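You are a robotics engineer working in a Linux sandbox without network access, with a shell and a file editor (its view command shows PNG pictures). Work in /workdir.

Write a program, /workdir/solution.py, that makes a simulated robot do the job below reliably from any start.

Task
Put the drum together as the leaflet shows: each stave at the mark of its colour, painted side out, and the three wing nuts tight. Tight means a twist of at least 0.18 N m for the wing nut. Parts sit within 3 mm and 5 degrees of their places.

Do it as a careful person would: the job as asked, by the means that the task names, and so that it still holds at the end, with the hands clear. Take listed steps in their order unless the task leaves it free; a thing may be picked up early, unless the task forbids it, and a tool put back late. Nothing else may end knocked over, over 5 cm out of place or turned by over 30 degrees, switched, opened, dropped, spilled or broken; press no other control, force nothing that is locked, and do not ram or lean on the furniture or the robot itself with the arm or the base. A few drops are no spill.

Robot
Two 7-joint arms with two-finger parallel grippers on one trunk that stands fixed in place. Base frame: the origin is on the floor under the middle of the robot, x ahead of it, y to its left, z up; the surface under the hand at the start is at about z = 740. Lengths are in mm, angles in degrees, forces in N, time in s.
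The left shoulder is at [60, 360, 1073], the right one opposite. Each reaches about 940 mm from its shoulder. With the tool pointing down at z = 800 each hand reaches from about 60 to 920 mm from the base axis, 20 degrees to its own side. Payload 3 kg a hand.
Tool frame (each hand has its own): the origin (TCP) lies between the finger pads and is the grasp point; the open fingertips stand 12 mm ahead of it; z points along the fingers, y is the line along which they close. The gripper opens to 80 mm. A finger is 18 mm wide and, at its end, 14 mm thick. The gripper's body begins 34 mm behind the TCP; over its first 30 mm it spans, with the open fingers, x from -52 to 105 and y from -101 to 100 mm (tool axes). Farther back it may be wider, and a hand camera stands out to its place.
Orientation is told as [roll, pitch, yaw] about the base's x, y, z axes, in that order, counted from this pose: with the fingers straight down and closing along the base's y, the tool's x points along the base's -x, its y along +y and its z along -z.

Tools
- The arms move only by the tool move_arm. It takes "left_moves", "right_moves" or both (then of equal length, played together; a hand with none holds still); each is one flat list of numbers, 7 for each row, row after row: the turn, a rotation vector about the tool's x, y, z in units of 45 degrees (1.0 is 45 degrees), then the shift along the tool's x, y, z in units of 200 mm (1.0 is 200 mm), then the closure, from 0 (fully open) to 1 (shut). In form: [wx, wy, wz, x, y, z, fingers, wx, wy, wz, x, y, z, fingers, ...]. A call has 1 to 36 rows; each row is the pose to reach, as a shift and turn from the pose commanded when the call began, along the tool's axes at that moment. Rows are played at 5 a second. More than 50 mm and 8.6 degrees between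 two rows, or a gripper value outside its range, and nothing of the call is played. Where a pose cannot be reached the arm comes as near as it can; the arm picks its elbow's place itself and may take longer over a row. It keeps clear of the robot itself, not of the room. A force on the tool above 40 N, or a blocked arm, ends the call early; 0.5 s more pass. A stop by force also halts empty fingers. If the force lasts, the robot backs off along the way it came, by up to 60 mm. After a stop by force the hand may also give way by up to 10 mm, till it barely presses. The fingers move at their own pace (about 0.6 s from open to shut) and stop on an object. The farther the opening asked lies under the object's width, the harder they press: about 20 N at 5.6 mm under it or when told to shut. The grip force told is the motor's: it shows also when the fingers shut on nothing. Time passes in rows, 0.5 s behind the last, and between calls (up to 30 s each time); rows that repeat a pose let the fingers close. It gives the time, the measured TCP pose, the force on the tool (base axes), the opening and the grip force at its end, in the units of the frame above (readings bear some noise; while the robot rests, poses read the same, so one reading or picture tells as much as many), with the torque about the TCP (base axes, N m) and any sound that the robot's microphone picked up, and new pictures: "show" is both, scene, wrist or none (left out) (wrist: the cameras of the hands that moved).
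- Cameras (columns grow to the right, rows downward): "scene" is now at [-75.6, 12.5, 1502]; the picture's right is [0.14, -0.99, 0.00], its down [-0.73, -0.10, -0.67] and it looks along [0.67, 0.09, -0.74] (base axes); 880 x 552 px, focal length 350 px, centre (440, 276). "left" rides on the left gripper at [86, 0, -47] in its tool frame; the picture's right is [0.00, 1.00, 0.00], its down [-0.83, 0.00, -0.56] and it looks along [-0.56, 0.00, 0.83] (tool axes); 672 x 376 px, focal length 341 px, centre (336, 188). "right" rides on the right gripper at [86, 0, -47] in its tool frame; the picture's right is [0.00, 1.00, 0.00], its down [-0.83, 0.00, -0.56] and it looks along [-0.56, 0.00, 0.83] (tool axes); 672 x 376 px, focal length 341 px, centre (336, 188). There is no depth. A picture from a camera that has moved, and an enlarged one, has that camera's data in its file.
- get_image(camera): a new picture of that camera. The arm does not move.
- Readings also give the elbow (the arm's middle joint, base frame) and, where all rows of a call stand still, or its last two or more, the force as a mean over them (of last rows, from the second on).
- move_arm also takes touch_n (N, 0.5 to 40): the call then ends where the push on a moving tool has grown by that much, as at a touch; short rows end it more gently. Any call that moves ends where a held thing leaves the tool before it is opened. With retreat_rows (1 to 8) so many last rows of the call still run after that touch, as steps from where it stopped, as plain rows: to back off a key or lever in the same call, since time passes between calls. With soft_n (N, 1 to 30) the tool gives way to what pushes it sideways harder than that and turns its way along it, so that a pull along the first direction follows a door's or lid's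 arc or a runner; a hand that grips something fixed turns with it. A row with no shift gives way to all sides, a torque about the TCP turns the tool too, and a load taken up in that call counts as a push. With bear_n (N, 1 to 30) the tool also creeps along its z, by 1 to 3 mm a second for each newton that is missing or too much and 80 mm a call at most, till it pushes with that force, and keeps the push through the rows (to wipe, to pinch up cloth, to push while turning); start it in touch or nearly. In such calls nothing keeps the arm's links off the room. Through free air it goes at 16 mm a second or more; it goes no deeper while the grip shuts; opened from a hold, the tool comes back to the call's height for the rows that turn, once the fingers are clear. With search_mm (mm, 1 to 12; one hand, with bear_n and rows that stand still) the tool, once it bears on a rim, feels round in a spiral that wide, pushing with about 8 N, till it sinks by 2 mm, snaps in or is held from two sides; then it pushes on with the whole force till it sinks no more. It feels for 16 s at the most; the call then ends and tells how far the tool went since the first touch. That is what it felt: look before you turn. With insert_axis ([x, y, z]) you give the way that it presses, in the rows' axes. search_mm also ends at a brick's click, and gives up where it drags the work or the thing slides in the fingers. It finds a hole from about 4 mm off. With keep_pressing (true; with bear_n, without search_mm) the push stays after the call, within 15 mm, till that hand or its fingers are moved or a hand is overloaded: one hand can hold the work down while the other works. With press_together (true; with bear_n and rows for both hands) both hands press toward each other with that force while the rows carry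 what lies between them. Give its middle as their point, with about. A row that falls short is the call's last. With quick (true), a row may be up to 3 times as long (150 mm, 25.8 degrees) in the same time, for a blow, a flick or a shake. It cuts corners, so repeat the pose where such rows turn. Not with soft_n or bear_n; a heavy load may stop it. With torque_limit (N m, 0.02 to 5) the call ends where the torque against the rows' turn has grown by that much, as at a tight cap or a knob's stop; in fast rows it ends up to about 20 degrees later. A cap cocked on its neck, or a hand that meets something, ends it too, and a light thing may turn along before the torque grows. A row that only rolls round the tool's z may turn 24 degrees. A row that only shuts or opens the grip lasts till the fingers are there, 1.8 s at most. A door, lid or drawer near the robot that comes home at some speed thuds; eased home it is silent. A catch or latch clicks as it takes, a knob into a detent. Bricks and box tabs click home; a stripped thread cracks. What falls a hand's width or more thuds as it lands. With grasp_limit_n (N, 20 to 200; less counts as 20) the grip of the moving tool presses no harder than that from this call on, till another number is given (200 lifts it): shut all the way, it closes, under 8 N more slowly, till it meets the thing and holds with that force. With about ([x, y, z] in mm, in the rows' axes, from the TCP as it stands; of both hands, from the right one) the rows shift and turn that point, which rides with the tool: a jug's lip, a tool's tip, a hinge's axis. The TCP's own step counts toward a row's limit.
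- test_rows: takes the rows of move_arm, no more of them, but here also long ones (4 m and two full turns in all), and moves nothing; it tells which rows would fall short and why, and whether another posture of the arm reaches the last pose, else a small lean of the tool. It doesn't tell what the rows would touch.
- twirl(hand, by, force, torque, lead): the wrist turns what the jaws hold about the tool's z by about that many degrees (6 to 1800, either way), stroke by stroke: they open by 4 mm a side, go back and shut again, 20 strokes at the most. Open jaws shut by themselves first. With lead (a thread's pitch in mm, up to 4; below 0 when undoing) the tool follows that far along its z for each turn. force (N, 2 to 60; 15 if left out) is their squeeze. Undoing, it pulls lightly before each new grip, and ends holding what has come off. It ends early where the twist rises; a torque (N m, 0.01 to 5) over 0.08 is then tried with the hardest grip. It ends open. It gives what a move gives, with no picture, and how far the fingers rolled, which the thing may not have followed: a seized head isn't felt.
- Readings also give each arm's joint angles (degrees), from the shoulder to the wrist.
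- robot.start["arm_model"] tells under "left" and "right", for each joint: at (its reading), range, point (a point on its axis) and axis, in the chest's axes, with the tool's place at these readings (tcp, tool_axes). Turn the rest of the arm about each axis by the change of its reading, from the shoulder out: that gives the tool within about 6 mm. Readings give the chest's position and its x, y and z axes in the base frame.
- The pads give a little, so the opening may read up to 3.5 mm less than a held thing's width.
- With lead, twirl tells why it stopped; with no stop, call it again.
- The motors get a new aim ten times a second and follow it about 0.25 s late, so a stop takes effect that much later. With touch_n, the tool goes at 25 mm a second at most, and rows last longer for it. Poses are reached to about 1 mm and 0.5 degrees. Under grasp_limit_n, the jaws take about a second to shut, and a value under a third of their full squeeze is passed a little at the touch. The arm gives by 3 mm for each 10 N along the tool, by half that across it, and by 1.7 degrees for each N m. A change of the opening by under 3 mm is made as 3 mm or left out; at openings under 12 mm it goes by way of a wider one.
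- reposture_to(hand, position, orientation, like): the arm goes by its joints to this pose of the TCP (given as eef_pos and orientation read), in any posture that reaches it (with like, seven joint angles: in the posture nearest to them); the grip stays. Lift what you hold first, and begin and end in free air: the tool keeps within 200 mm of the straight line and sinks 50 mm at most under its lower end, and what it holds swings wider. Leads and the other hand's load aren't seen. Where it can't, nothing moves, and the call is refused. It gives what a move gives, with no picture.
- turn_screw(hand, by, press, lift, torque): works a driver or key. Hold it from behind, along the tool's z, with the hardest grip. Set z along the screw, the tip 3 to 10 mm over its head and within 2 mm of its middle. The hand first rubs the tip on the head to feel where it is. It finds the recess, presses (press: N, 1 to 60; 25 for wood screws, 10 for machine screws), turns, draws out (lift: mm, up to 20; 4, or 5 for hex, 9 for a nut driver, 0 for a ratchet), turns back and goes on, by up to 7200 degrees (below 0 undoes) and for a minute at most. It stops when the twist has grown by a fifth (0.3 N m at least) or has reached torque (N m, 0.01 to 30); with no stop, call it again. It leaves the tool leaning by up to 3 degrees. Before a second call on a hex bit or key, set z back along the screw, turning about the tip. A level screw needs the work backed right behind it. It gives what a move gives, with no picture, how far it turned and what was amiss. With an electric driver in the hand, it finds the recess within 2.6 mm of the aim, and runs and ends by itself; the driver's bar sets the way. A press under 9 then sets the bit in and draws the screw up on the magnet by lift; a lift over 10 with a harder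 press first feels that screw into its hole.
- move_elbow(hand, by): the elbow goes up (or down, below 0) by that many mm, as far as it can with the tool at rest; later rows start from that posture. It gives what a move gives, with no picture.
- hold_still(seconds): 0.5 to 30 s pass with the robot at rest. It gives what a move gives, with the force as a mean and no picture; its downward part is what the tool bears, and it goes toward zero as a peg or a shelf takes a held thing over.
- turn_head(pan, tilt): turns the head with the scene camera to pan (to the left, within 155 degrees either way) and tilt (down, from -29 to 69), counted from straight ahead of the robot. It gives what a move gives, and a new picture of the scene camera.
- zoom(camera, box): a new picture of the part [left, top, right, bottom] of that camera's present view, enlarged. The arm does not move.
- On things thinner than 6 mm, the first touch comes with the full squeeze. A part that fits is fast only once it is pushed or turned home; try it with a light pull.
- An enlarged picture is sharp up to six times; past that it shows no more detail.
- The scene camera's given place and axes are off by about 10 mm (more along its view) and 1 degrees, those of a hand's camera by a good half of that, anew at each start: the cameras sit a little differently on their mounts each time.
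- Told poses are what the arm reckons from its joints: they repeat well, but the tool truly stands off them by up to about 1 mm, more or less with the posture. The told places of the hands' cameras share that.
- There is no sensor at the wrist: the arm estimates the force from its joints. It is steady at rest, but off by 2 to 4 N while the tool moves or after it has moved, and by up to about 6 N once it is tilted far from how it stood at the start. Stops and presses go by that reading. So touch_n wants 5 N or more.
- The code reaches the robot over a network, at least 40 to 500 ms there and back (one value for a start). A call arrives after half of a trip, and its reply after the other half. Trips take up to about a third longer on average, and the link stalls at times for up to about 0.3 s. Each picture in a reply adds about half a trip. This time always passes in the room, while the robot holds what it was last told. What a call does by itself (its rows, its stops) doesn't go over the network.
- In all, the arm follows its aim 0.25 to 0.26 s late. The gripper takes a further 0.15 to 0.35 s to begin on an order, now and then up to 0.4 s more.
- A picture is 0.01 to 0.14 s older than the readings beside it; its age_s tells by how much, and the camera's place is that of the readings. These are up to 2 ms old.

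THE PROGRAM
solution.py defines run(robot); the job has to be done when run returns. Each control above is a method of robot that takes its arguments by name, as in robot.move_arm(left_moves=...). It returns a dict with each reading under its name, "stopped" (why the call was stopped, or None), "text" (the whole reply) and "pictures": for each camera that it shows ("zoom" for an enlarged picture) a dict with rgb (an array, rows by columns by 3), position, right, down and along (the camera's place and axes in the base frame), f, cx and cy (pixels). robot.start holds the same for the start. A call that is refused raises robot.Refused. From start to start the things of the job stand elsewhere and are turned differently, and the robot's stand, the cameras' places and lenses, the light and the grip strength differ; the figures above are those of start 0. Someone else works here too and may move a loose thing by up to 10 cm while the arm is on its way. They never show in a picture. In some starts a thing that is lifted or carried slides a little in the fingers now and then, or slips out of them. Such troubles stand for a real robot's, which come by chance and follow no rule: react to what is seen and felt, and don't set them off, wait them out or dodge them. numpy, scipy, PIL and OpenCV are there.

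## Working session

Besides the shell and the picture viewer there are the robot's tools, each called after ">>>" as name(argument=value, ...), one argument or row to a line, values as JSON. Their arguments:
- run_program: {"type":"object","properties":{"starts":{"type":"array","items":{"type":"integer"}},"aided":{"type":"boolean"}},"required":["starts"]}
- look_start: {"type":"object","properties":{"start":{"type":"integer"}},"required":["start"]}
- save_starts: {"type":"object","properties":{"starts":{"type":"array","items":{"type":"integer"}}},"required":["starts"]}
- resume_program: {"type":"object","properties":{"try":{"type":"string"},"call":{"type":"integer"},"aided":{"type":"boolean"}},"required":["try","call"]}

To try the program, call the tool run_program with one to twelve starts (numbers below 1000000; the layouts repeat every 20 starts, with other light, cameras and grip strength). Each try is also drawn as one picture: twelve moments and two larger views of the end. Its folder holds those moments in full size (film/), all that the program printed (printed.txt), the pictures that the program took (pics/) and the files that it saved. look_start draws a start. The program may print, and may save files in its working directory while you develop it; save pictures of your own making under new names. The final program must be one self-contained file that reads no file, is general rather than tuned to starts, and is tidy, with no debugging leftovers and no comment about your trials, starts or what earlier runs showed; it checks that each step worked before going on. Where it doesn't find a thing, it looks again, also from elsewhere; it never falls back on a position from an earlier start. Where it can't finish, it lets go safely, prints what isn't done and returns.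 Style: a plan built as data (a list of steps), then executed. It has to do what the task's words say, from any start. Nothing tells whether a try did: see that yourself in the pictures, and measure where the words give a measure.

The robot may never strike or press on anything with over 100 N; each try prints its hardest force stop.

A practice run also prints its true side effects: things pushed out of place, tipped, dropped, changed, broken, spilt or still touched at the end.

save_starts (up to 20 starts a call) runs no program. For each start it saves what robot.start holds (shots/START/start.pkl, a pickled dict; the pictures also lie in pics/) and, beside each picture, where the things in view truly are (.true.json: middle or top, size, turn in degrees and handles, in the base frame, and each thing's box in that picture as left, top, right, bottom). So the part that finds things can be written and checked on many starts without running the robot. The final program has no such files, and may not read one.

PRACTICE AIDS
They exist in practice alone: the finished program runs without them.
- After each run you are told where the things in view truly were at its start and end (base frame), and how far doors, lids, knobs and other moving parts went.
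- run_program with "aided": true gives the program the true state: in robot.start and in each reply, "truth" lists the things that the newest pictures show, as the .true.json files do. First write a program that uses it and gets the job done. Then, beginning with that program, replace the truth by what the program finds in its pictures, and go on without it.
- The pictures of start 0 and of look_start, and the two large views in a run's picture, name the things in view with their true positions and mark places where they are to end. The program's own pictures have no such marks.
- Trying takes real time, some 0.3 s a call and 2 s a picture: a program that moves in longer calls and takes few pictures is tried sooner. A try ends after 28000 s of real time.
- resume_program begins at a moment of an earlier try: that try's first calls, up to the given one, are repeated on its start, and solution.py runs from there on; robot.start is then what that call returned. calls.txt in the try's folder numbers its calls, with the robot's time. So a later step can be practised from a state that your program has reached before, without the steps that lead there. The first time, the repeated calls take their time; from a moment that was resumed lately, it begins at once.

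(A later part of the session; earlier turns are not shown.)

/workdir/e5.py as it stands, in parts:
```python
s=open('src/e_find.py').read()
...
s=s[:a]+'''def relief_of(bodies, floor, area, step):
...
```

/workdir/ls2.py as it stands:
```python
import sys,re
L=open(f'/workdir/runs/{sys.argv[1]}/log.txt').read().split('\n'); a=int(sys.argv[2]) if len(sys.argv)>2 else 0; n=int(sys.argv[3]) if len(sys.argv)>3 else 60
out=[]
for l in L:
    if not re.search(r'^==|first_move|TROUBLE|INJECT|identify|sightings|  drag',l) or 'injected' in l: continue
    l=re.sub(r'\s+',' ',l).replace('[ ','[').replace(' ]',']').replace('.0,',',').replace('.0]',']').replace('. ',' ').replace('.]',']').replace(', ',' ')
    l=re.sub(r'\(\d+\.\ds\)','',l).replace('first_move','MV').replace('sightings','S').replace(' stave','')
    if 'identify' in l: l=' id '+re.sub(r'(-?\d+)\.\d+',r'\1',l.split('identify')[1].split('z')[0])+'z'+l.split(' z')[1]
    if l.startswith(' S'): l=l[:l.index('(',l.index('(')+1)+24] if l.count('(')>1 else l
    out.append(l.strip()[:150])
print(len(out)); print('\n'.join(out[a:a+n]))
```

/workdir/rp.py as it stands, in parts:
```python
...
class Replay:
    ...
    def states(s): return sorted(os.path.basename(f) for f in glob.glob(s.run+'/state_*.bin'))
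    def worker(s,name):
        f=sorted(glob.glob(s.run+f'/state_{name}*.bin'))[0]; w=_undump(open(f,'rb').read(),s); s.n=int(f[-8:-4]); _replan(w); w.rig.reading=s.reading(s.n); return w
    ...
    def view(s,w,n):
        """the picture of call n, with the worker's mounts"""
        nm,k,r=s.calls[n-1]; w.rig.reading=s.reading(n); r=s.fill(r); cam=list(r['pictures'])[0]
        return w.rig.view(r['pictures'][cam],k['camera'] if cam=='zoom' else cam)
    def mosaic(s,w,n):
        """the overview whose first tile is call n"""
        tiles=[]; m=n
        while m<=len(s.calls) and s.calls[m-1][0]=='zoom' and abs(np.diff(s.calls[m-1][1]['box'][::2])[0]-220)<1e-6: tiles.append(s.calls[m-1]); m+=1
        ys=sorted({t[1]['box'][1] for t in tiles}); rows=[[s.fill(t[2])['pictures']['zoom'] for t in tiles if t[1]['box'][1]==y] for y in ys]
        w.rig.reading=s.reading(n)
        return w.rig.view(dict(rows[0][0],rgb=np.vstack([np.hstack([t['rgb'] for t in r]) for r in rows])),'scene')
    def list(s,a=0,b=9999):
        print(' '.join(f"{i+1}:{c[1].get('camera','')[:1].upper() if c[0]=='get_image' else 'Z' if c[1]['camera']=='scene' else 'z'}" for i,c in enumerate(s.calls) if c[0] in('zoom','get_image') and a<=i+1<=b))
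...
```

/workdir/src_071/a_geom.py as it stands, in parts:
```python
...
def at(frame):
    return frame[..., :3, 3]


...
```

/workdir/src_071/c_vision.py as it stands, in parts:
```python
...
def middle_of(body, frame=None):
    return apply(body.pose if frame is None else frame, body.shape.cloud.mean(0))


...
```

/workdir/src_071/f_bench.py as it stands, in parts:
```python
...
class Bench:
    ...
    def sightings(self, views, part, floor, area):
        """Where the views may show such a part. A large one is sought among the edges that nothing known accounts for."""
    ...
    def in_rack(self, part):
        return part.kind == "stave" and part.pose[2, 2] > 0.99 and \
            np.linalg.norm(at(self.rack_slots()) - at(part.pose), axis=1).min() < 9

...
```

>>> run_program(
  starts=[170,171,172,173,174,175,176,177,178,179],
)

```text
start 170: the program ran to its end; ended at 1936 s after 1029 calls; force stops 0; side effects: none; picture: runs/071_start170/film.png
truly, at the start (base frame, mm): drum base middle [654.0, 110.0, 840.0], turned -89.0 degrees; red stave middle [716.0, 449.0, 814.0], turned -105.0 degrees; white stave middle [740.0, 362.0, 814.0], turned -105.0 degrees; blue stave middle [764.0, 275.0, 814.0], turned -105.0 degrees; red stave middle [720.0, 287.0, 814.0], turned -105.0 degrees; white stave middle [805.0, 425.0, 814.0], turned -105.0 degrees; blue stave middle [696.0, 374.0, 814.0], turned -105.0 degrees; red stave middle [784.0, 350.0, 814.0], turned -105.0 degrees; white stave middle [675.0, 299.0, 814.0], turned -105.0 degrees; blue stave middle [760.0, 437.0, 814.0], turned -105.0 degrees; bearing ring middle [529.0, -94.0, 750.0], turned -93.0 degrees; drum head middle [729.0, -98.0, 751.0], turned -89.0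 degrees; tension hoop middle [544.0, 367.0, 748.0], turned -60.0 degrees; buffer middle [448.0, 24.0, 746.0], turned 170.0 degrees; buffer middle [476.0, -234.0, 746.0], turned 58.0 degrees; buffer middle [625.0, -241.0, 746.0], turned 123.0 degrees
truly, at the end (base frame, mm): drum base middle [649.0, 121.0, 840.0], turned -111.0 degrees; white stave middle [575.0, 105.0, 820.0], turned -71.0 degrees; blue stave middle [605.0, 182.0, 820.0], turned -151.0 degrees; red stave middle [645.0, 62.0, 820.0], turned 9.0 degrees; blue stave middle [603.0, 70.0, 820.0], turned -31.0 degrees; red stave middle [576.0, 149.0, 820.0], turned -112.0 degrees; white stave middle [649.0, 188.0, 820.0], turned 168.0 degrees; bearing ring middle [636.0, 126.0, 889.0], turned -162.0 degrees; drum head middle [637.0, 125.0, 905.0], turned -156.0 degrees; tension hoop middle [648.0, 121.0, 911.0], turned -112.0 degrees; buffer middle [622.0, 224.0, 925.0], turned -164.0 degrees; buffer middle [728.0, 90.0, 925.0], turned 92.0 degrees; buffer middle [558.0, 65.0, 925.0], turned 132.0 degrees; wing nut middle [558.0, 64.0, 943.0], turned -97.0 degrees; wing nut middle [728.0, 89.0, 943.0], turned -58.0 degrees; wing nut middle [621.0, 223.0, 943.0], turned 98.0 degrees
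The drum is put together.

start 171: the program ran to its end; ended at 2776 s after 1435 calls; force stops 0; side effects: none; picture: runs/071_start171/film.png
truly, at the start (base frame, mm): drum base middle [694.0, 55.0, 840.0], turned -90.0 degrees; red stave middle [713.0, 392.0, 814.0], turned -97.0 degrees; white stave middle [750.0, 309.0, 814.0], turned -97.0 degrees; blue stave middle [786.0, 226.0, 814.0], turned -97.0 degrees; red stave middle [741.0, 232.0, 814.0], turned -97.0 degrees; white stave middle [805.0, 381.0, 814.0], turned -97.0 degrees; blue stave middle [704.0, 314.0, 814.0], turned -97.0 degrees; red stave middle [795.0, 304.0, 814.0], turned -97.0 degrees; white stave middle [695.0, 237.0, 814.0], turned -97.0 degrees; blue stave middle [759.0, 386.0, 814.0], turned -97.0 degrees; bearing ring middle [574.0, -151.0, 750.0], turned -84.0 degrees; drum head middle [769.0, -155.0, 751.0], turned -93.0 degrees; tension hoop middle [594.0, 316.0, 748.0], turned -60.0 degrees; buffer middle [495.0, -294.0, 746.0], turned 142.0 degrees; buffer middle [579.0, -275.0, 746.0], turned -141.0 degrees; buffer middle [622.0, -272.0, 746.0], turned -170.0 degrees
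truly, at the end (base frame, mm): drum base middle [704.0, 53.0, 840.0], turned -107.0 degrees; white stave middle [631.0, 32.0, 820.0], turned -68.0 degrees; blue stave middle [661.0, -1.0, 820.0], turned -27.0 degrees; blue stave middle [656.0, 111.0, 820.0], turned -147.0 degrees; red stave middle [629.0, 76.0, 820.0], turned -107.0 degrees; white stave middle [699.0, 120.0, 820.0], turned 172.0 degrees; bearing ring middle [692.0, 56.0, 889.0], turned -146.0 degrees; drum head middle [692.0, 56.0, 905.0], turned -157.0 degrees; tension hoop middle [703.0, 53.0, 911.0], turned -108.0 degrees; buffer middle [785.0, 28.0, 925.0], turned 160.0 degrees; buffer middle [670.0, 154.0, 925.0], turned -129.0 degrees; buffer middle [617.0, -9.0, 925.0], turned -137.0 degrees; wing nut middle [785.0, 27.0, 943.0], turned -41.0 degrees; wing nut middle [669.0, 153.0, 943.0], turned 88.0 degrees; wing nut middle [618.0, -10.0, 943.0], turned -76.0 degrees; red lunch pot middle [546.0, 670.0, 767.0], turned -90.0 degrees
the red stave slipped from the fingers
the red stave slipped from the fingers
the nut does not get to its place
The drum is put together.

start 172: the program ran to its end; ended at 1693 s after 981 calls; force stops 0; side effects: none; picture: runs/071_start172/film.png
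truly, at the start (base frame, mm): drum base middle [594.0, 55.0, 840.0], turned -90.0 degrees; red stave middle [687.0, 381.0, 814.0], turned -88.0 degrees; white stave middle [736.0, 305.0, 814.0], turned -88.0 degrees; blue stave middle [785.0, 228.0, 814.0], turned -88.0 degrees; red stave middle [739.0, 227.0, 814.0], turned -88.0 degrees; white stave middle [779.0, 384.0, 814.0], turned -88.0 degrees; blue stave middle [690.0, 303.0, 814.0], turned -88.0 degrees; red stave middle [782.0, 306.0, 814.0], turned -88.0 degrees; white stave middle [693.0, 225.0, 814.0], turned -88.0 degrees; blue stave middle [733.0, 382.0, 814.0], turned -88.0 degrees; bearing ring middle [475.0, -160.0, 750.0], turned -90.0 degrees; drum head middle [675.0, -150.0, 751.0], turned -90.0 degrees; tension hoop middle [483.0, 300.0, 748.0], turned 91.0 degrees; buffer middle [514.0, -318.0, 746.0], turned 67.0 degrees; buffer middle [365.0, -231.0, 746.0], turned -102.0 degrees; buffer middle [633.0, -308.0, 746.0], turned -51.0 degrees
truly, at the end (base frame, mm): drum base middle [580.0, 54.0, 840.0], turned -114.0 degrees; red stave middle [619.0, 98.0, 820.0], turned 126.0 degrees; white stave middle [506.0, 42.0, 820.0], turned -74.0 degrees; blue stave middle [532.0, 7.0, 820.0], turned -34.0 degrees; red stave middle [508.0, 86.0, 820.0], turned -114.0 degrees; blue stave middle [539.0, 118.0, 820.0], turned -154.0 degrees; red stave middle [574.0, -4.0, 820.0], turned 6.0 degrees; white stave middle [583.0, 122.0, 820.0], turned 166.0 degrees; blue stave middle [631.0, 56.0, 820.0], turned 86.0 degrees; bearing ring middle [568.0, 60.0, 889.0], turned -54.0 degrees; drum head middle [566.0, 59.0, 905.0], turned -99.0 degrees; tension hoop middle [566.0, 73.0, 911.0], turned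 6.0 degrees; buffer middle [658.0, 20.0, 925.0], turned 109.0 degrees; buffer middle [487.0, 3.0, 925.0], turned -157.0 degrees; buffer middle [557.0, 159.0, 925.0], turned 39.0 degrees; wing nut middle [487.0, 2.0, 943.0], turned -99.0 degrees
The drum is put together.

start 173: the program ran to its end; ended at 1882 s after 1068 calls; force stops 0; side effects: none; picture: runs/071_start173/film.png
truly, at the start (base frame, mm): drum base middle [488.0, 62.0, 840.0], turned 90.0 degrees; red stave middle [615.0, 404.0, 814.0], turned -96.0 degrees; white stave middle [652.0, 321.0, 814.0], turned -96.0 degrees; blue stave middle [689.0, 239.0, 814.0], turned -96.0 degrees; red stave middle [644.0, 244.0, 814.0], turned -96.0 degrees; white stave middle [707.0, 394.0, 814.0], turned -96.0 degrees; blue stave middle [607.0, 327.0, 814.0], turned -96.0 degrees; red stave middle [698.0, 316.0, 814.0], turned -96.0 degrees; white stave middle [598.0, 249.0, 814.0], turned -96.0 degrees; blue stave middle [661.0, 399.0, 814.0], turned -96.0 degrees; bearing ring middle [461.0, -153.0, 750.0], turned 11.0 degrees; drum head middle [661.0, -153.0, 751.0], turned -92.0 degrees; tension hoop middle [494.0, 317.0, 748.0], turned -60.0 degrees; buffer middle [505.0, -305.0, 746.0], turned 108.0 degrees; buffer middle [390.0, -299.0, 746.0], turned 135.0 degrees; buffer middle [445.0, -311.0, 746.0], turned -100.0 degrees
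truly, at the end (base frame, mm): drum base middle [495.0, 71.0, 840.0], turned 61.0 degrees; red stave middle [505.0, 129.0, 820.0], turned -178.0 degrees; white stave middle [486.0, 4.0, 820.0], turned -18.0 degrees; red stave middle [451.0, 31.0, 820.0], turned -59.0 degrees; white stave middle [464.0, 113.0, 820.0], turned -139.0 degrees; blue stave middle [443.0, 74.0, 820.0], turned -98.0 degrees; bearing ring middle [507.0, 64.0, 889.0], turned -32.0 degrees; drum head middle [506.0, 65.0, 905.0], turned -61.0 degrees; tension hoop middle [507.0, 51.0, 911.0], turned -178.0 degrees; buffer middle [590.0, 117.0, 925.0], turned 104.0 degrees; buffer middle [509.0, -34.0, 925.0], turned 143.0 degrees; buffer middle [420.0, 113.0, 925.0], turned -65.0 degrees; wing nut middle [420.0, 112.0, 943.0], turned -89.0 degrees; wing nut middle [591.0, 116.0, 943.0], turned -78.0 degrees; wing nut middle [509.0, -35.0, 943.0], turned 76.0 degrees; red lunch pot middle [446.0, 670.0, 767.0], turned -90.0 degrees
the ring slipped from the fingers
the fingers missed the buffer
The drum is put together.

start 174: the program ran to its end; ended at 1811 s after 1048 calls; force stops 0; side effects: none; picture: runs/071_start174/film.png
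truly, at the start (base frame, mm): drum base middle [644.0, 5.0, 840.0], turned -90.0 degrees; red stave middle [667.0, 351.0, 814.0], turned -103.0 degrees; white stave middle [694.0, 265.0, 814.0], turned -103.0 degrees; blue stave middle [720.0, 178.0, 814.0], turned -103.0 degrees; red stave middle [676.0, 189.0, 814.0], turned -103.0 degrees; white stave middle [757.0, 330.0, 814.0], turned -103.0 degrees; blue stave middle [649.0, 275.0, 814.0], turned -103.0 degrees; red stave middle [738.0, 254.0, 814.0], turned -103.0 degrees; white stave middle [631.0, 200.0, 814.0], turned -103.0 degrees; blue stave middle [712.0, 341.0, 814.0], turned -103.0 degrees; bearing ring middle [534.0, -195.0, 750.0], turned -93.0 degrees; drum head middle [725.0, -200.0, 751.0], turned -90.0 degrees; tension hoop middle [544.0, 267.0, 748.0], turned -60.0 degrees; buffer middle [545.0, -354.0, 746.0], turned 163.0 degrees; buffer middle [454.0, 7.0, 746.0], turned 94.0 degrees; buffer middle [798.0, -351.0, 746.0], turned 3.0 degrees
truly, at the end (base frame, mm): drum base middle [646.0, 7.0, 840.0], turned -102.0 degrees; blue stave middle [609.0, -51.0, 820.0], turned -22.0 degrees; white stave middle [635.0, 74.0, 820.0], turned 178.0 degrees; blue stave middle [594.0, 60.0, 820.0], turned -142.0 degrees; red stave middle [570.0, 23.0, 820.0], turned -102.0 degrees; white stave middle [577.0, -21.0, 820.0], turned -62.0 degrees; bearing ring middle [634.0, 9.0, 889.0], turned -149.0 degrees; drum head middle [635.0, 9.0, 905.0], turned -85.0 degrees; tension hoop middle [646.0, 6.0, 911.0], turned -102.0 degrees; buffer middle [730.0, -10.0, 925.0], turned -169.0 degrees; buffer middle [567.0, -64.0, 925.0], turned 4.0 degrees; buffer middle [603.0, 104.0, 925.0], turned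 69.0 degrees; wing nut middle [602.0, 103.0, 943.0], turned -58.0 degrees; wing nut middle [730.0, -11.0, 943.0], turned -57.0 degrees; wing nut middle [567.0, -64.0, 943.0], turned 78.0 degrees; red lunch pot middle [496.0, 620.0, 767.0], turned -90.0 degrees
the nut slipped from the fingers
The drum is put together.

start 175: the program ran to its end; ended at 3981 s after 1754 calls; force stops 1, the hardest at 40 N; side effects: none; picture: runs/071_start175/film.png
truly, at the start (base frame, mm): drum base middle [644.0, 105.0, 840.0], turned -90.0 degrees; red stave middle [664.0, 448.0, 814.0], turned -84.0 degrees; white stave middle [718.0, 376.0, 814.0], turned -84.0 degrees; blue stave middle [773.0, 303.0, 814.0], turned -84.0 degrees; red stave middle [727.0, 298.0, 814.0], turned -84.0 degrees; white stave middle [755.0, 458.0, 814.0], turned -84.0 degrees; blue stave middle [672.0, 371.0, 814.0], turned -84.0 degrees; red stave middle [764.0, 381.0, 814.0], turned -84.0 degrees; white stave middle [681.0, 293.0, 814.0], turned -84.0 degrees; blue stave middle [710.0, 453.0, 814.0], turned -84.0 degrees; bearing ring middle [534.0, -104.0, 750.0], turned -89.0 degrees; drum head middle [722.0, -104.0, 751.0], turned -86.0 degrees; tension hoop middle [540.0, 362.0, 748.0], turned -59.0 degrees; buffer middle [532.0, -219.0, 746.0], turned 132.0 degrees; buffer middle [516.0, 65.0, 746.0], turned -76.0 degrees; buffer middle [422.0, -204.0, 746.0], turned 179.0 degrees
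truly, at the end (base frame, mm): drum base middle [641.0, 118.0, 840.0], turned -123.0 degrees; white stave middle [566.0, 117.0, 820.0], turned -83.0 degrees; blue stave middle [586.0, 78.0, 820.0], turned -43.0 degrees; red stave middle [626.0, 61.0, 820.0], turned -3.0 degrees; blue stave middle [611.0, 187.0, 820.0], turned -163.0 degrees; red stave middle [576.0, 160.0, 820.0], turned -123.0 degrees; white stave middle [655.0, 184.0, 820.0], turned 156.0 degrees; bearing ring middle [630.0, 125.0, 889.0], turned -94.0 degrees; drum head middle [631.0, 125.0, 905.0], turned -115.0 degrees; tension hoop middle [641.0, 119.0, 911.0], turned -123.0 degrees; buffer middle [712.0, 72.0, 925.0], turned 78.0 degrees; buffer middle [541.0, 82.0, 925.0], turned -48.0 degrees; buffer middle [636.0, 225.0, 925.0], turned -160.0 degrees; wing nut middle [712.0, 71.0, 943.0], turned 107.0 degrees; wing nut middle [541.0, 81.0, 943.0], turned 72.0 degrees; wing nut middle [635.0, 224.0, 943.0], turned 87.0 degrees
the blue stave slipped from the fingers
the fingers missed the blue stave
the fingers missed the blue stave
the head slipped from the fingers
the nut slipped from the fingers
The drum is put together.

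start 176: the program ran to its end; ended at 2121 s after 1243 calls; force stops 0; side effects: none; picture: runs/071_start176/film.png
truly, at the start (base frame, mm): drum base middle [594.0, 55.0, 840.0], turned -90.0 degrees; red stave middle [619.0, 374.0, 814.0], turned -73.0 degrees; white stave middle [687.0, 314.0, 814.0], turned -73.0 degrees; blue stave middle [754.0, 253.0, 814.0], turned -73.0 degrees; red stave middle [710.0, 239.0, 814.0], turned -73.0 degrees; white stave middle [707.0, 402.0, 814.0], turned -73.0 degrees; blue stave middle [643.0, 300.0, 814.0], turned -73.0 degrees; red stave middle [730.0, 327.0, 814.0], turned -73.0 degrees; white stave middle [666.0, 225.0, 814.0], turned -73.0 degrees; blue stave middle [663.0, 388.0, 814.0], turned -73.0 degrees; bearing ring middle [418.0, -203.0, 750.0], turned 8.0 degrees; drum head middle [675.0, -150.0, 751.0], turned -90.0 degrees; tension hoop middle [494.0, 316.0, 748.0], turned -60.0 degrees; buffer middle [454.0, 52.0, 746.0], turned 152.0 degrees; buffer middle [559.0, -214.0, 746.0], turned -7.0 degrees; buffer middle [758.0, -14.0, 746.0], turned 81.0 degrees
truly, at the end (base frame, mm): drum base middle [596.0, 58.0, 840.0], turned -115.0 degrees; white stave middle [522.0, 47.0, 820.0], turned -75.0 degrees; blue stave middle [556.0, 122.0, 820.0], turned -155.0 degrees; red stave middle [525.0, 91.0, 820.0], turned -114.0 degrees; blue stave middle [547.0, 11.0, 820.0], turned -36.0 degrees; red stave middle [589.0, -1.0, 820.0], turned 5.0 degrees; bearing ring middle [585.0, 64.0, 889.0], turned 70.0 degrees; drum head middle [586.0, 64.0, 905.0], turned -100.0 degrees; tension hoop middle [596.0, 59.0, 911.0], turned -115.0 degrees; buffer middle [576.0, 163.0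, 925.0], turned -85.0 degrees; buffer middle [673.0, 22.0, 925.0], turned -38.0 degrees; buffer middle [502.0, 8.0, 925.0], turned 109.0 degrees; wing nut middle [673.0, 22.0, 943.0], turned -102.0 degrees; wing nut middle [575.0, 162.0, 943.0], turned 95.0 degrees; wing nut middle [502.0, 7.0, 943.0], turned 81.0 degrees; red lunch pot middle [446.0, 670.0, 767.0], turned -90.0 degrees
The drum is put together.

start 177: the program ran to its end; ended at 1906 s after 1114 calls; force stops 0; side effects: none; picture: runs/071_start177/film.png
truly, at the start (base frame, mm): drum base middle [594.0, 55.0, 840.0], turned -90.0 degrees; red stave middle [647.0, 384.0, 814.0], turned -76.0 degrees; white stave middle [711.0, 320.0, 814.0], turned -76.0 degrees; blue stave middle [775.0, 256.0, 814.0], turned -76.0 degrees; red stave middle [731.0, 244.0, 814.0], turned -76.0 degrees; white stave middle [736.0, 407.0, 814.0], turned -76.0 degrees; blue stave middle [667.0, 309.0, 814.0], turned -76.0 degrees; red stave middle [756.0, 331.0, 814.0], turned -76.0 degrees; white stave middle [686.0, 233.0, 814.0], turned -76.0 degrees; blue stave middle [692.0, 396.0, 814.0], turned -76.0 degrees; bearing ring middle [458.0, -157.0, 750.0], turned -80.0 degrees; drum head middle [672.0, -159.0, 751.0], turned -87.0 degrees; tension hoop middle [494.0, 317.0, 748.0], turned -60.0 degrees; buffer middle [391.0, 5.0, 746.0], turned -178.0 degrees; buffer middle [394.0, 47.0, 746.0], turned 121.0 degrees; buffer middle [396.0, -312.0, 746.0], turned -49.0 degrees
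truly, at the end (base frame, mm): drum base middle [585.0, 53.0, 840.0], turned -111.0 degrees; white stave middle [511.0, 38.0, 820.0], turned -71.0 degrees; blue stave middle [539.0, 4.0, 820.0], turned -31.0 degrees; red stave middle [512.0, 81.0, 820.0], turned -111.0 degrees; blue stave middle [541.0, 114.0, 820.0], turned -151.0 degrees; red stave middle [582.0, -6.0, 820.0], turned 8.0 degrees; white stave middle [584.0, 122.0, 820.0], turned 169.0 degrees; bearing ring middle [572.0, 59.0, 889.0], turned -25.0 degrees; drum head middle [572.0, 59.0, 905.0], turned -91.0 degrees; tension hoop middle [584.0, 55.0, 911.0], turned -111.0 degrees; buffer middle [664.0, 23.0, 925.0], turned -164.0 degrees; buffer middle [557.0, 157.0, 925.0], turned 84.0 degrees; buffer middle [495.0, -3.0, 925.0], turned -1.0 degrees; wing nut middle [557.0, 156.0, 943.0], turned -66.0 degrees; wing nut middle [664.0, 23.0, 943.0], turned -66.0 degrees; wing nut middle [495.0, -4.0, 943.0], turned -93.0 degrees
The drum is put together.

start 178: the program did not end by itself; ended at 1081 s after 455 calls; force stops 0; side effects: none; picture: runs/071_start178/film.png
truly, at the start (base frame, mm): drum base middle [644.0, 105.0, 840.0], turned -90.0 degrees; red stave middle [657.0, 426.0, 814.0], turned -92.0 degrees; white stave middle [700.0, 346.0, 814.0], turned -92.0 degrees; blue stave middle [742.0, 267.0, 814.0], turned -92.0 degrees; red stave middle [697.0, 269.0, 814.0], turned -92.0 degrees; white stave middle [749.0, 422.0, 814.0], turned -92.0 degrees; blue stave middle [654.0, 348.0, 814.0], turned -92.0 degrees; red stave middle [746.0, 345.0, 814.0], turned -92.0 degrees; white stave middle [651.0, 271.0, 814.0], turned -92.0 degrees; blue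 stave middle [703.0, 424.0, 814.0], turned -92.0 degrees; bearing ring middle [533.0, -101.0, 750.0], turned -87.0 degrees; drum head middle [725.0, -100.0, 751.0], turned -90.0 degrees; tension hoop middle [544.0, 366.0, 748.0], turned -60.0 degrees; buffer middle [535.0, -237.0, 746.0], turned -145.0 degrees; buffer middle [437.0, -247.0, 746.0], turned -148.0 degrees; buffer middle [486.0, -223.0, 746.0], turned 33.0 degrees
truly, at the end (base frame, mm): drum base middle [651.0, 113.0, 840.0], turned -87.0 degrees; red stave middle [667.0, 169.0, 820.0], turned 153.0 degrees; white stave middle [684.0, 346.0, 815.0], turned -93.0 degrees; blue stave middle [752.0, 264.0, 814.0], turned -93.0 degrees; red stave middle [672.0, 58.0, 820.0], turned 33.0 degrees; white stave middle [760.0, 420.0, 814.0], turned -93.0 degrees; blue stave middle [655.0, 347.0, 814.0], turned -93.0 degrees; red stave middle [573.0, 109.0, 820.0], turned -87.0 degrees; white stave middle [622.0, 175.0, 820.0], turned -166.0 degrees; blue stave middle [714.0, 423.0, 814.0], turned -93.0 degrees; bearing ring middle [533.0, -101.0, 750.0], turned -87.0 degrees; drum head middle [725.0, -100.0, 751.0], turned -90.0 degrees; tension hoop middle [544.0, 366.0, 748.0], turned -60.0 degrees; buffer middle [535.0, -237.0, 746.0], turned -145.0 degrees; buffer middle [437.0, -247.0, 746.0], turned -148.0 degrees; buffer middle [486.0, -223.0, 746.0], turned 33.0 degrees
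the red stave slipped from the fingers
the fingers missed the red stave
the white stave slipped from the fingers
something is in the way of the fingers at the white stave
something is in the way of the fingers at the white stave
the fingers missed the white stave

start 179: the program ran to its end; ended at 1802 s after 967 calls; force stops 0; side effects: none; picture: runs/071_start179/film.png
truly, at the start (base frame, mm): drum base middle [594.0, 55.0, 840.0], turned -90.0 degrees; red stave middle [650.0, 390.0, 814.0], turned -92.0 degrees; white stave middle [692.0, 311.0, 814.0], turned -92.0 degrees; blue stave middle [735.0, 231.0, 814.0], turned -92.0 degrees; red stave middle [689.0, 233.0, 814.0], turned -92.0 degrees; white stave middle [742.0, 387.0, 814.0], turned -92.0 degrees; blue stave middle [647.0, 313.0, 814.0], turned -92.0 degrees; red stave middle [738.0, 309.0, 814.0], turned -92.0 degrees; white stave middle [643.0, 235.0, 814.0], turned -92.0 degrees; blue stave middle [696.0, 389.0, 814.0], turned -92.0 degrees; bearing ring middle [453.0, -211.0, 750.0], turned 111.0 degrees; drum head middle [675.0, -150.0, 751.0], turned -90.0 degrees; tension hoop middle [494.0, 317.0, 748.0], turned -60.0 degrees; buffer middle [388.0, -80.0, 746.0], turned 143.0 degrees; buffer middle [418.0, 21.0, 746.0], turned 156.0 degrees; buffer middle [597.0, -305.0, 746.0], turned -177.0 degrees
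truly, at the end (base frame, mm): drum base middle [587.0, 42.0, 840.0], turned -114.0 degrees; white stave middle [513.0, 29.0, 820.0], turned -74.0 degrees; blue stave middle [547.0, 105.0, 820.0], turned -154.0 degrees; red stave middle [582.0, -17.0, 820.0], turned 6.0 degrees; blue stave middle [539.0, -6.0, 820.0], turned -34.0 degrees; red stave middle [516.0, 73.0, 820.0], turned -114.0 degrees; white stave middle [590.0, 109.0, 820.0], turned 166.0 degrees; bearing ring middle [576.0, 48.0, 889.0], turned 172.0 degrees; drum head middle [576.0, 47.0, 905.0], turned -114.0 degrees; tension hoop middle [587.0, 42.0, 911.0], turned -114.0 degrees; buffer middle [665.0, 8.0, 925.0], turned 149.0 degrees; buffer middle [495.0, -10.0, 925.0], turned 172.0 degrees; buffer middle [565.0, 146.0, 925.0], turned -93.0 degrees; wing nut middle [564.0, 146.0, 943.0], turned 97.0 degrees; wing nut middle [665.0, 7.0, 943.0], turned -79.0 degrees; wing nut middle [495.0, -11.0, 943.0], turned 96.0 degrees
The drum is put together.
```

```bash
cd /workdir; tail -5 runs/071_start178/printed.txt | cut -c1-200; ls runs/071_start178 | grep -v state | tr '\n' ' '; python ls2.py 071_start178 | grep -v "^S " | tail -26 | cut -c1-150; tail -22 runs/071_start178/log.txt | cut -c1-200; tail -3 runs/071_start178/calls.txt; dmesg 2>/dev/null | tail -3
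```

```text
the fingers missed the red stave
the white stave slipped from the fingers
something is in the way of the fingers at the white stave
something is in the way of the fingers at the white stave
the fingers missed the white stave
calls.pkl calls.txt film film.png log.txt pics printed.txt solution.py !! TROUBLE the fingers missed the red
== survey call 104 t 234.1
id  [641 -20 750 82 52 67] z [0.97 -0.23 0] y [-0.04 -0.19 0.98]
== step 1 red call 132 t 304.3
MV red [642 -21 750 82 53 68] 3.07 right grasp [0 11 -6 -69 69 69] ('stage' [435 11 745 81 -45 -45])
== survey call 150 t 373.3
id  [434 9 745 81 -44 -45] z [-0.84 -0.54 -0] y [0 -0.01 1]
MV red [435 10 746 82 -45 -45] 1.91 left grasp [-0 5 -90 -69 -69 -69] seat PASS
== step 2 red call 219 t 524.0
MV red [697 268 879 0 0 88] 2.01 left grasp [0 0 -4 -19 0 179] seat
== step 3 white call 270 t 611.8
MV white [651 270 879 0 0 88] 1.44 left grasp [0 0 -4 0 -0 180] seat
== step 4 white call 318 t 691.4
MV white [700 346 879 0 0 88] 1.43 left grasp [0 0 -4 0 -0 180] seat
!! TROUBLE the white slipped from the fingers
== survey call 326 t 705.0
id  [651 347 878 -17 -16 85] z [-0.37 0.02 0.93] y [-0.93 0.05 -0.37]
== step 4 white call 357 t 785.4
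MV white [651 348 878 -17 -17 86] 6.03 left grasp [0 0 -4 0 -0 180] seat
!! TROUBLE something is in the way of the fingers at the white
== survey call 364 t 828.0
id  [648 347 879 -17 -17 85] z [-0.39 0.02 0.92] y [-0.92 0.06 -0.39]
== step 4 white call 389 t 878.8
MV white [649 348 879 -18 -17 85] 6.33 left grasp [0 0 -4 0 -0 180] seat
!! TROUBLE something is in the way of the fingers at the white
== survey call 396 t 921.1
  spot ring 0.74 at [ 535.21 -101.94  738.95] moved [ 0.05 -0.17 -0.08] [ 0.02 -0.02  0.  ] (0.2s)
  spot hoop 0.79 at [532.41 358.83 739.97] moved [-0.12 -0.16  0.12] [-0.05  0.05 -0.  ] (0.2s)
  spot head 0.6 at [ 725.68 -100.15  739.47] moved [ 0.06 -0.13 -0.05] [ 0.05 -0.03 -0.  ] (0.3s)
  spot buffer 0.86 at [ 439.88 -248.22  738.9 ] moved [ 0.01 -0.1  -0.04] [-0.01 -0.   -0.  ] (0.1s)
  spot buffer 0.85 at [ 488.68 -223.97  738.85] moved [-0.   -0.08 -0.03] [ 0.   -0.02  0.  ] (0.1s)
  spot buffer 0.84 at [ 537.69 -237.93  738.88] moved [-0.01 -0.04 -0.03] [ 0.02  0.01 -0.  ] (0.1s)
  spot nut 0.56 at [ 807.89 -205.43  747.57] moved [ 0.08 -0.08  0.02] [ 0.35  0.14 -0.19] (0.1s)
  spot nut 0.51 at [ 707.56 -254.18  747.69] moved [ 0.11 -0.02 -0.09] [ 0.3  -0.36  0.59] (0.1s)
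  spot nut 0.52 at [ 627.39 -272.86  747.71] moved [-0.42 -0.11 -0.01] [ 0.29  0.04 -0.88] (0.1s)
  spot blue stave 0.76 at [751.29 264.17 879.22] moved [ 0.25  0.28 -0.06] [ 0.37 -1.83 -0.64] (0.1s)
  spot blue stave 0.49 at [653.85 350.05 879.21] moved [-6.04 -3.95 -0.01] [ 0.81 -1.16  1.76] (0.1s)
  spot white stave 0.62 at [758.66 419.84 879.56] moved [-0.02  0.14 -0.  ] [ 0.27 -0.14  2.98] (0.1s)
  spot blue stave 0.71 at [714.36 422.37 879.48] moved [1.8  0.49 0.02] [ 0.05  0.61 -0.19] (0.1s)
  review ['white stave'] (1.5s)
  sightings stave 3 area [638. 111.] [(0.3, [765.0, -135.0, 785.0]), (0.22, [695.0, 89.0, 818.0]), (0.19, [674.0, 348.0, 816.0]), (0.19, [787.0, -90.0, 780.0])] (12.7s)
  find_missing [('white stave', None)] (12.7s)
  # 444 l 19  t 1064.9 [380.3, 601.1, 1098.8] [0.0, 0.0, -0.1] F [-0.5, 1.6, -1.5] M [-0.29, 0.09, -0.03] w 79.6 0.0 
  # 445 r 20  t 1070.6 [786.7, -201.4, 1098.8] [0.1, -0.1, 137.5] F [1.0, -0.1, 0.6] M [0.11, -0.06, 0.03] w 80.0 0.0 
  # 446 r 4  t 1072.0 [817.9, -195.0, 988.8] [0.0, 0.1, 138.0] F [1.7, -0.3, -0.4] M [-0.05, 0.15, 0.14] w 80.0 0.0 
  # 449 r 14  t 1075.9 [702.7, -192.9, 990.1] [0.1, 0.1, 42.5] F [-0.1, 0.0, 0.4] M [0.09, -0.28, 0.02] w 80.0 0.1 
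  # 452 r 14  t 1079.8 [712.4, -67.9, 989.6] [0.0, -0.1, -52.2] F [1.3, 0.4, -0.6] M [0.07, -0.2, -0.02] w 80.0 0.0 
  # 453 r 2  t 1080.8 [713.2, -68.2, 989.9] [0.1, -0.1, -52.6] F [0.9, 0.0, -0.8] M [0.09, -0.06, -0.02] w 80.0 0.1 
453 1080.8 s move_arm
454 1080.9 s get_image
455 1081.2 s zoom
```

```bash
cd /workdir && cat /sys/fs/cgroup/memory.events /sys/fs/cgroup/memory.max /sys/fs/cgroup/memory.peak 2>/dev/null | tr '\n' ' '; free -m | head -2; ls runs/071_start178/*.bin | xargs -n1 basename | tr '\n' ' '; cat > t89.py <<'E'
from rp import *
import rp,resource,tracemalloc
rp._LOG=open('/dev/null','w')
def rss(): return resource.getrusage(resource.RUSAGE_SELF).ru_maxrss//1024
R=Replay('071_start178'); st=[s for s in R.states() if s.startswith('state_99')][-1]; w=R.worker(st[6:13]); b=w.bench; print(st,rss()); R.list(R.n,460)
n=next(i+1 for i in range(R.n,len(R.calls)) if R.calls[i][0]=='zoom'); ov=R.mosaic(w,n)
plain=[i+1 for i in range(n,len(R.calls)-1) if R.calls[i][0]=='get_image' and R.calls[i+1][0]!='zoom'][:2]
vs=[R.view(w,c) for c in plain]; cl=[R.view(w,c) for c in (448,451,455)]
p=[p for p in b.parts if p.name=='white stave' and not p.placed and not b.in_rack(p)][0]; p.known=False; print('views',rss())
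tracemalloc.start()
for views,area in (([ov]+vs,at(b.base.pose)[:2]+[[-240],[240]]),(cl+[ov]+vs,np.array([765,-135])+[[-91],[91]])):
    tracemalloc.reset_peak(); t=time.time(); f=b.sightings(views,p,b.floor,area); print([(round(q,2),middle_of(p,fr).round().tolist()) for q,fr in f[:3]],round(time.time()-t),'rss',rss(),[x>>20 for x in tracemalloc.get_traced_memory()])
E
python t89.py 2>&1 | tail -8 | cut -c1-250; sed -n 1,215p src/c_vision.py
```

```text
               total        used        free      shared  buff/cache   available
Mem:            3984         401        3455          13         388        3583
state_00_0026.bin state_01_0049.bin state_01_0094.bin state_01_0132.bin state_02_0219.bin state_03_0270.bin state_04_0318.bin state_04_0357.bin state_04_0389.bin state_04_0419.bin state_99_0070.bin state_99_0104.bin state_99_0150.bin state_99_0326.bin state_99_0364.bin state_99_0396.bin state_99_0428.bin state_99_0428.bin 110
430:Z 431:Z 432:Z 433:Z 434:Z 435:Z 441:L 443:L 447:R 448:z 450:R 451:z 454:R 455:z
views 199
[(0.44, [747.0, 263.0, 817.0]), (0.4, [656.0, 347.0, 823.0]), (0.32, [764.0, -136.0, 785.0])] 25 rss 607 [6, 343]
[(0.44, [747.0, 263.0, 817.0]), (0.4, [656.0, 347.0, 823.0]), (0.22, [677.0, 353.0, 820.0])] 34 rss 716 [8, 504]
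# ---------------------------------------------------------------- vision

ROUND, WALLED, SMALL = ("ring", "head", "buffer"), ("ring", "head", "hoop"), ("buffer", "nut")


class Body:
    """A thing with a shape. Its pose is in the base frame, or in the tool's frame while a hand holds it."""

    def __init__(self, kind, shape, frame, hand=None):
        self.kind, self.shape, self.pose, self.hand = kind, shape, frame, hand
        self.colour, self.known, self.placed, self.covered = None, True, False, False

    @property
    def name(self):
        return f"{self.colour} {self.kind}" if self.colour else self.kind


class Mount:
    """How a camera truly sits, from where it is told to be and in its own axes."""

    def __init__(self, frame=np.eye(4)):
        self.pose = frame


class View:
    """A picture, with the poses of the tools, and the fingers and arms as they stood at its time."""

    def __init__(self, picture, mount, tools=None, fingers=(), arms=()):
        self.rgb = np.asarray(picture["rgb"])
        self.f, self.centre = float(picture["f"]), np.array([picture["cx"], picture["cy"]], float)
        u, _, v = np.linalg.svd(np.column_stack([picture[k] for k in ("right", "down", "along")]))
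        self.told, self.mount, self.tools = pose(picture["position"], u @ v), mount, tools or {}
        self.fingers, self.arms = list(fingers), list(arms)
        self.size = np.array(self.rgb.shape[1::-1])
        self.image = cv2.GaussianBlur(np.sqrt(self.rgb.astype(np.float32) + 8) * 20, (0, 0), 0.6)
        self.fields, self.explained = {}, None

    @property
    def pose(self):
        return self.told @ self.mount.pose

    def carrier(self, body):
        return self.tools[body.hand] if body.hand else np.eye(4)

    def pixels(self, local):
        return self.centre + self.f * local[..., :2] / np.maximum(local[..., 2:], 1)

    def project(self, points):
        return self.pixels(apply(inv(self.pose), points))

    def inside(self, pixels, margin=3):
        return ((pixels > margin) & (pixels < self.size - margin)).all(-1)

    def rays(self, pixels):
        flat = (np.asarray(pixels, float) - self.centre) / self.f
        return np.concatenate([flat, np.ones_like(flat[..., :1])], -1) @ self.pose[:3, :3].T

    def on_level(self, pixels, height):
        rays = self.rays(pixels)
        return at(self.pose) + rays * (height - self.pose[2, 3]) / np.minimum(rays[..., 2:], -1e-3)

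    def scale(self, point):
        """Pixels to the mm at that point."""
        return self.f / max(apply(inv(self.pose), point)[2], 30)

    def read(self, image, pixels):
        spots = (np.clip(pixels, -9, 9000) - 0.5).astype(np.float32)
        return cv2.remap(image, spots[..., 0], spots[..., 1], cv2.INTER_LINEAR, borderMode=cv2.BORDER_REPLICATE)

    def edge_map(self):
        """The picture's edges, with their direction as a doubled angle, so that clutter cancels."""
        slopes = [cv2.Sobel(cv2.GaussianBlur(self.image, (0, 0), 0.9), cv2.CV_16S, *order, scale=2) for order in ((1, 0), (0, 1))]
        xx, yy, xy = (np.einsum("ijk,ijk->ij", slopes[a], slopes[b], dtype=np.float32) / 768 for a, b in ((0, 0), (1, 1), (0, 1)))
        power = np.sqrt(xx + yy) + 1e-6
        floor = max(2.5 * float(np.median(power[::3, ::3])), 1.2)
        weight = (cv2.Canny(*slopes, 16 * floor, 24 * floor, L2gradient=True) > 0) * np.minimum(1, power / (2 * floor)) / power ** 2
        edges = np.dstack([(xx - yy) * weight, 2 * xy * weight])
        if self.explained is not None:
            edges[(edges * self.explained).sum(2) > 60 * np.hypot(edges[..., 0], edges[..., 1])] = 0
        return edges

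    def field(self, blur):
        """Nearness to the edges."""
        blur = round(1.3 ** round(np.log(max(blur, 1)) / np.log(1.3)), 2)
        if blur not in self.fields:
            edges = self.fields[0] if self.fields else self.edge_map()
            field = cv2.GaussianBlur(edges, (0, 0), blur) * np.float32(2.5 * blur)
            field /= np.maximum(1, np.hypot(field[..., :1], field[..., 1:]))
            self.fields = {**dict(list(self.fields.items())[-2:]), 0: edges, blur: field}
        return self.fields[blur]

    def agreement(self, points, blur):
        """How well each row of points, which lie along a straight line, runs along the picture's edges."""
        pixels = self.project(points)
        near = self.read(self.field(blur * self.scale(points[len(points) // 2, 0])), pixels)
        return ((near * doubled(pixels[:, -1:] - pixels[:, :1])).sum(2) * self.inside(pixels)).mean(1)

    def discount(self, bodies, others, width=1.2):
        """From now on, leaves out the picture's edges that lie within that width of these bodies' edges."""
        self.fields, self.explained = {}, np.zeros(self.rgb.shape[:2] + (2,), np.int8)
        for body in bodies:
            edges, frame = self.showing(body, others), self.carrier(body) @ body.pose
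            ends = [self.project(apply(frame, edges[:, 0] + by * edges[:, 1])) for by in (-3, 3)]
            thickness = max(round(2 * width * self.scale(apply(frame, body.shape.cloud.mean(0)))), 2)
            for first, last, way in zip(*(np.int32(16 * end - 8).tolist() for end in ends), doubled(ends[1] - ends[0])):
                cv2.line(self.explained, first, last, (100 * way).tolist(), thickness, shift=4)

    def discounted(self, body, edges):
        """Which of the body's edge samples run along edges that are left out."""
        if self.explained is None:
            return np.zeros(len(edges), bool)
        first, last = (self.project(apply(self.carrier(body) @ body.pose, edges[:, 0] + by * edges[:, 1])) for by in (0, 1))
        columns, rows = np.clip(first, 0, self.size - 1).astype(int).T
        return (self.explained[rows, columns] * doubled(last - first)).sum(1) > 60

    def hidden(self, points, bodies, own=None):
        """Which points lie behind the solids of these bodies or behind the robot."""
        eye, out = at(self.pose), np.zeros(len(points), bool)
        for body in list(bodies) + self.fingers + self.arms:
            if not body.shape.solids or not body.known or not len(points):
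                continue
            back = inv(self.carrier(body) @ body.pose)
            planes = np.concatenate(body.shape.solids)
            first = np.cumsum([0] + [len(s) for s in body.shape.solids[:-1]])
            source = apply(back, eye)
            rays = apply(back, points) - source
            middle = body.shape.cloud.mean(0)
            size = np.linalg.norm(body.shape.cloud - middle, axis=1).max() + 3
            near = np.linalg.norm(np.cross(unit(rays), middle - source), axis=1) < size
            if near.any():
                room = -planes[:, 3] - planes[:, :3] @ source - (0.3 if body is own else 0)
                slope = rays[near] @ planes[:, :3].T
                reach = room / np.where(abs(slope) < 1e-9, 1e-9, slope)
                enter = np.maximum.reduceat(np.where(slope <= -1e-9, reach, 0), first, 1)
                leave = np.minimum.reduceat(np.where(slope > -1e-9, reach, 0.997), first, 1)
                out[near] |= (np.maximum(enter, 0) < np.minimum(leave, 0.997)).any(1)
        return out

    def showing(self, body, others):
        """The body's edge samples that this view should show."""
        frame = self.carrier(body) @ body.pose
        edges = body.shape.edges
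        keep = facing(edges, body.shape.smooth, apply(inv(frame), at(self.pose)))
        local = apply(inv(self.pose) @ frame, edges[:, 0])
        edges = edges[keep & self.inside(self.pixels(local)) & (local[:, 2] > 20)]
        blockers = [b for b in others if b is not body] + [body]
        return edges[~self.hidden(apply(frame, edges[:, 0]), blockers, body)]

    def colour(self, points, others=()):
        """The middling colour at those of the points that are in sight, or None."""
        pixels = self.project(points)
        pixels = pixels[self.inside(pixels) & ~self.hidden(points, others)]
        return np.median(self.read(self.rgb, pixels[None])[0], 0) if len(pixels) > 2 else None


def doubled(along):
    """The doubled angle of the normal to a way in the picture, as a unit vector."""
    u, v = np.moveaxis(unit(along), -1, 0)
    return np.stack([v * v - u * u, -2 * u * v], -1)


def facing(edges, smooth, eyes):
    """Which edge samples can show from each eye, all in the shape's own frame."""
    first, second = (eyes @ edges[:, k].T > (edges[:, 0] * edges[:, k]).sum(1) for k in (2, 3))
    return np.where(smooth, first != second, first | second)


def tint(rgb):
    """Log ratios of red and of blue to green."""
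    logs = np.log(np.asarray(rgb, np.float32) + 4)
    return logs[..., [0, 2]] - logs[..., 1:2]


PAINTS = {"red": (1.15, -0.2), "blue": (-0.35, 0.58), "white": (0.0, -0.06), "wood": (0.22, -0.42)}


def paint_map(rgb):
    """For each colour, the number of the paint that it is most like."""
    return np.linalg.norm(tint(rgb)[..., None, :] - np.array(list(PAINTS.values()), np.float32), axis=-1).argmin(-1)


def paint_of(rgb):
    return None if rgb is None else list(PAINTS)[paint_map(rgb)]


def scores(view, body, frames, blur, edges=None, most=160):
    """For each pose of the body, how well its edges lie on the picture's, from -1 to 1.

    Without edges, those are taken that face the camera in each pose.
    """
    world = view.carrier(body) @ frames
    free = edges is None
    if free:
        edges = body.shape.edges[~body.shape.smooth]
    edges = edges[np.random.default_rng(0).permutation(len(edges))[:most]].astype(np.float32)
    out = np.zeros(len(frames))
    if len(edges) < 6 or not len(frames):
        return out
    field = view.field(blur * view.scale(apply(world[len(world) // 2], edges[:, 0].mean(0))))
    for start in range(0, len(frames), 2000):
        local = (inv(view.pose) @ world[start:start + 2000]).astype(np.float32)
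        points = local[:, :3, :3] @ edges[:, 0].T + local[:, :3, 3:]
        ways = local[:, :3, :3] @ edges[:, 1].T
        du, dv = (ways[:, k] * points[:, 2] - points[:, k] * ways[:, 2] for k in (0, 1))
        pixels = view.pixels(points.transpose(0, 2, 1))
        seen = facing(edges, False, at(inv(local))) if free else np.ones(du.shape, bool)
        use = seen & view.inside(pixels) & (points[:, 2] > 20)
        near = view.read(field, pixels)
        agree = (near[..., 0] * (dv * dv - du * du) - near[..., 1] * 2 * du * dv) / (du * du + dv * dv + 1e-6)
        out[start:start + 2000] = (agree * use).sum(1) / np.maximum(use.sum(1), 0.5 * seen.sum(1) + 1)
    return out


def peaks(frames, values, count, apart, points):
    """The best poses, leaving out those that carry the points to within apart of a better one."""
```

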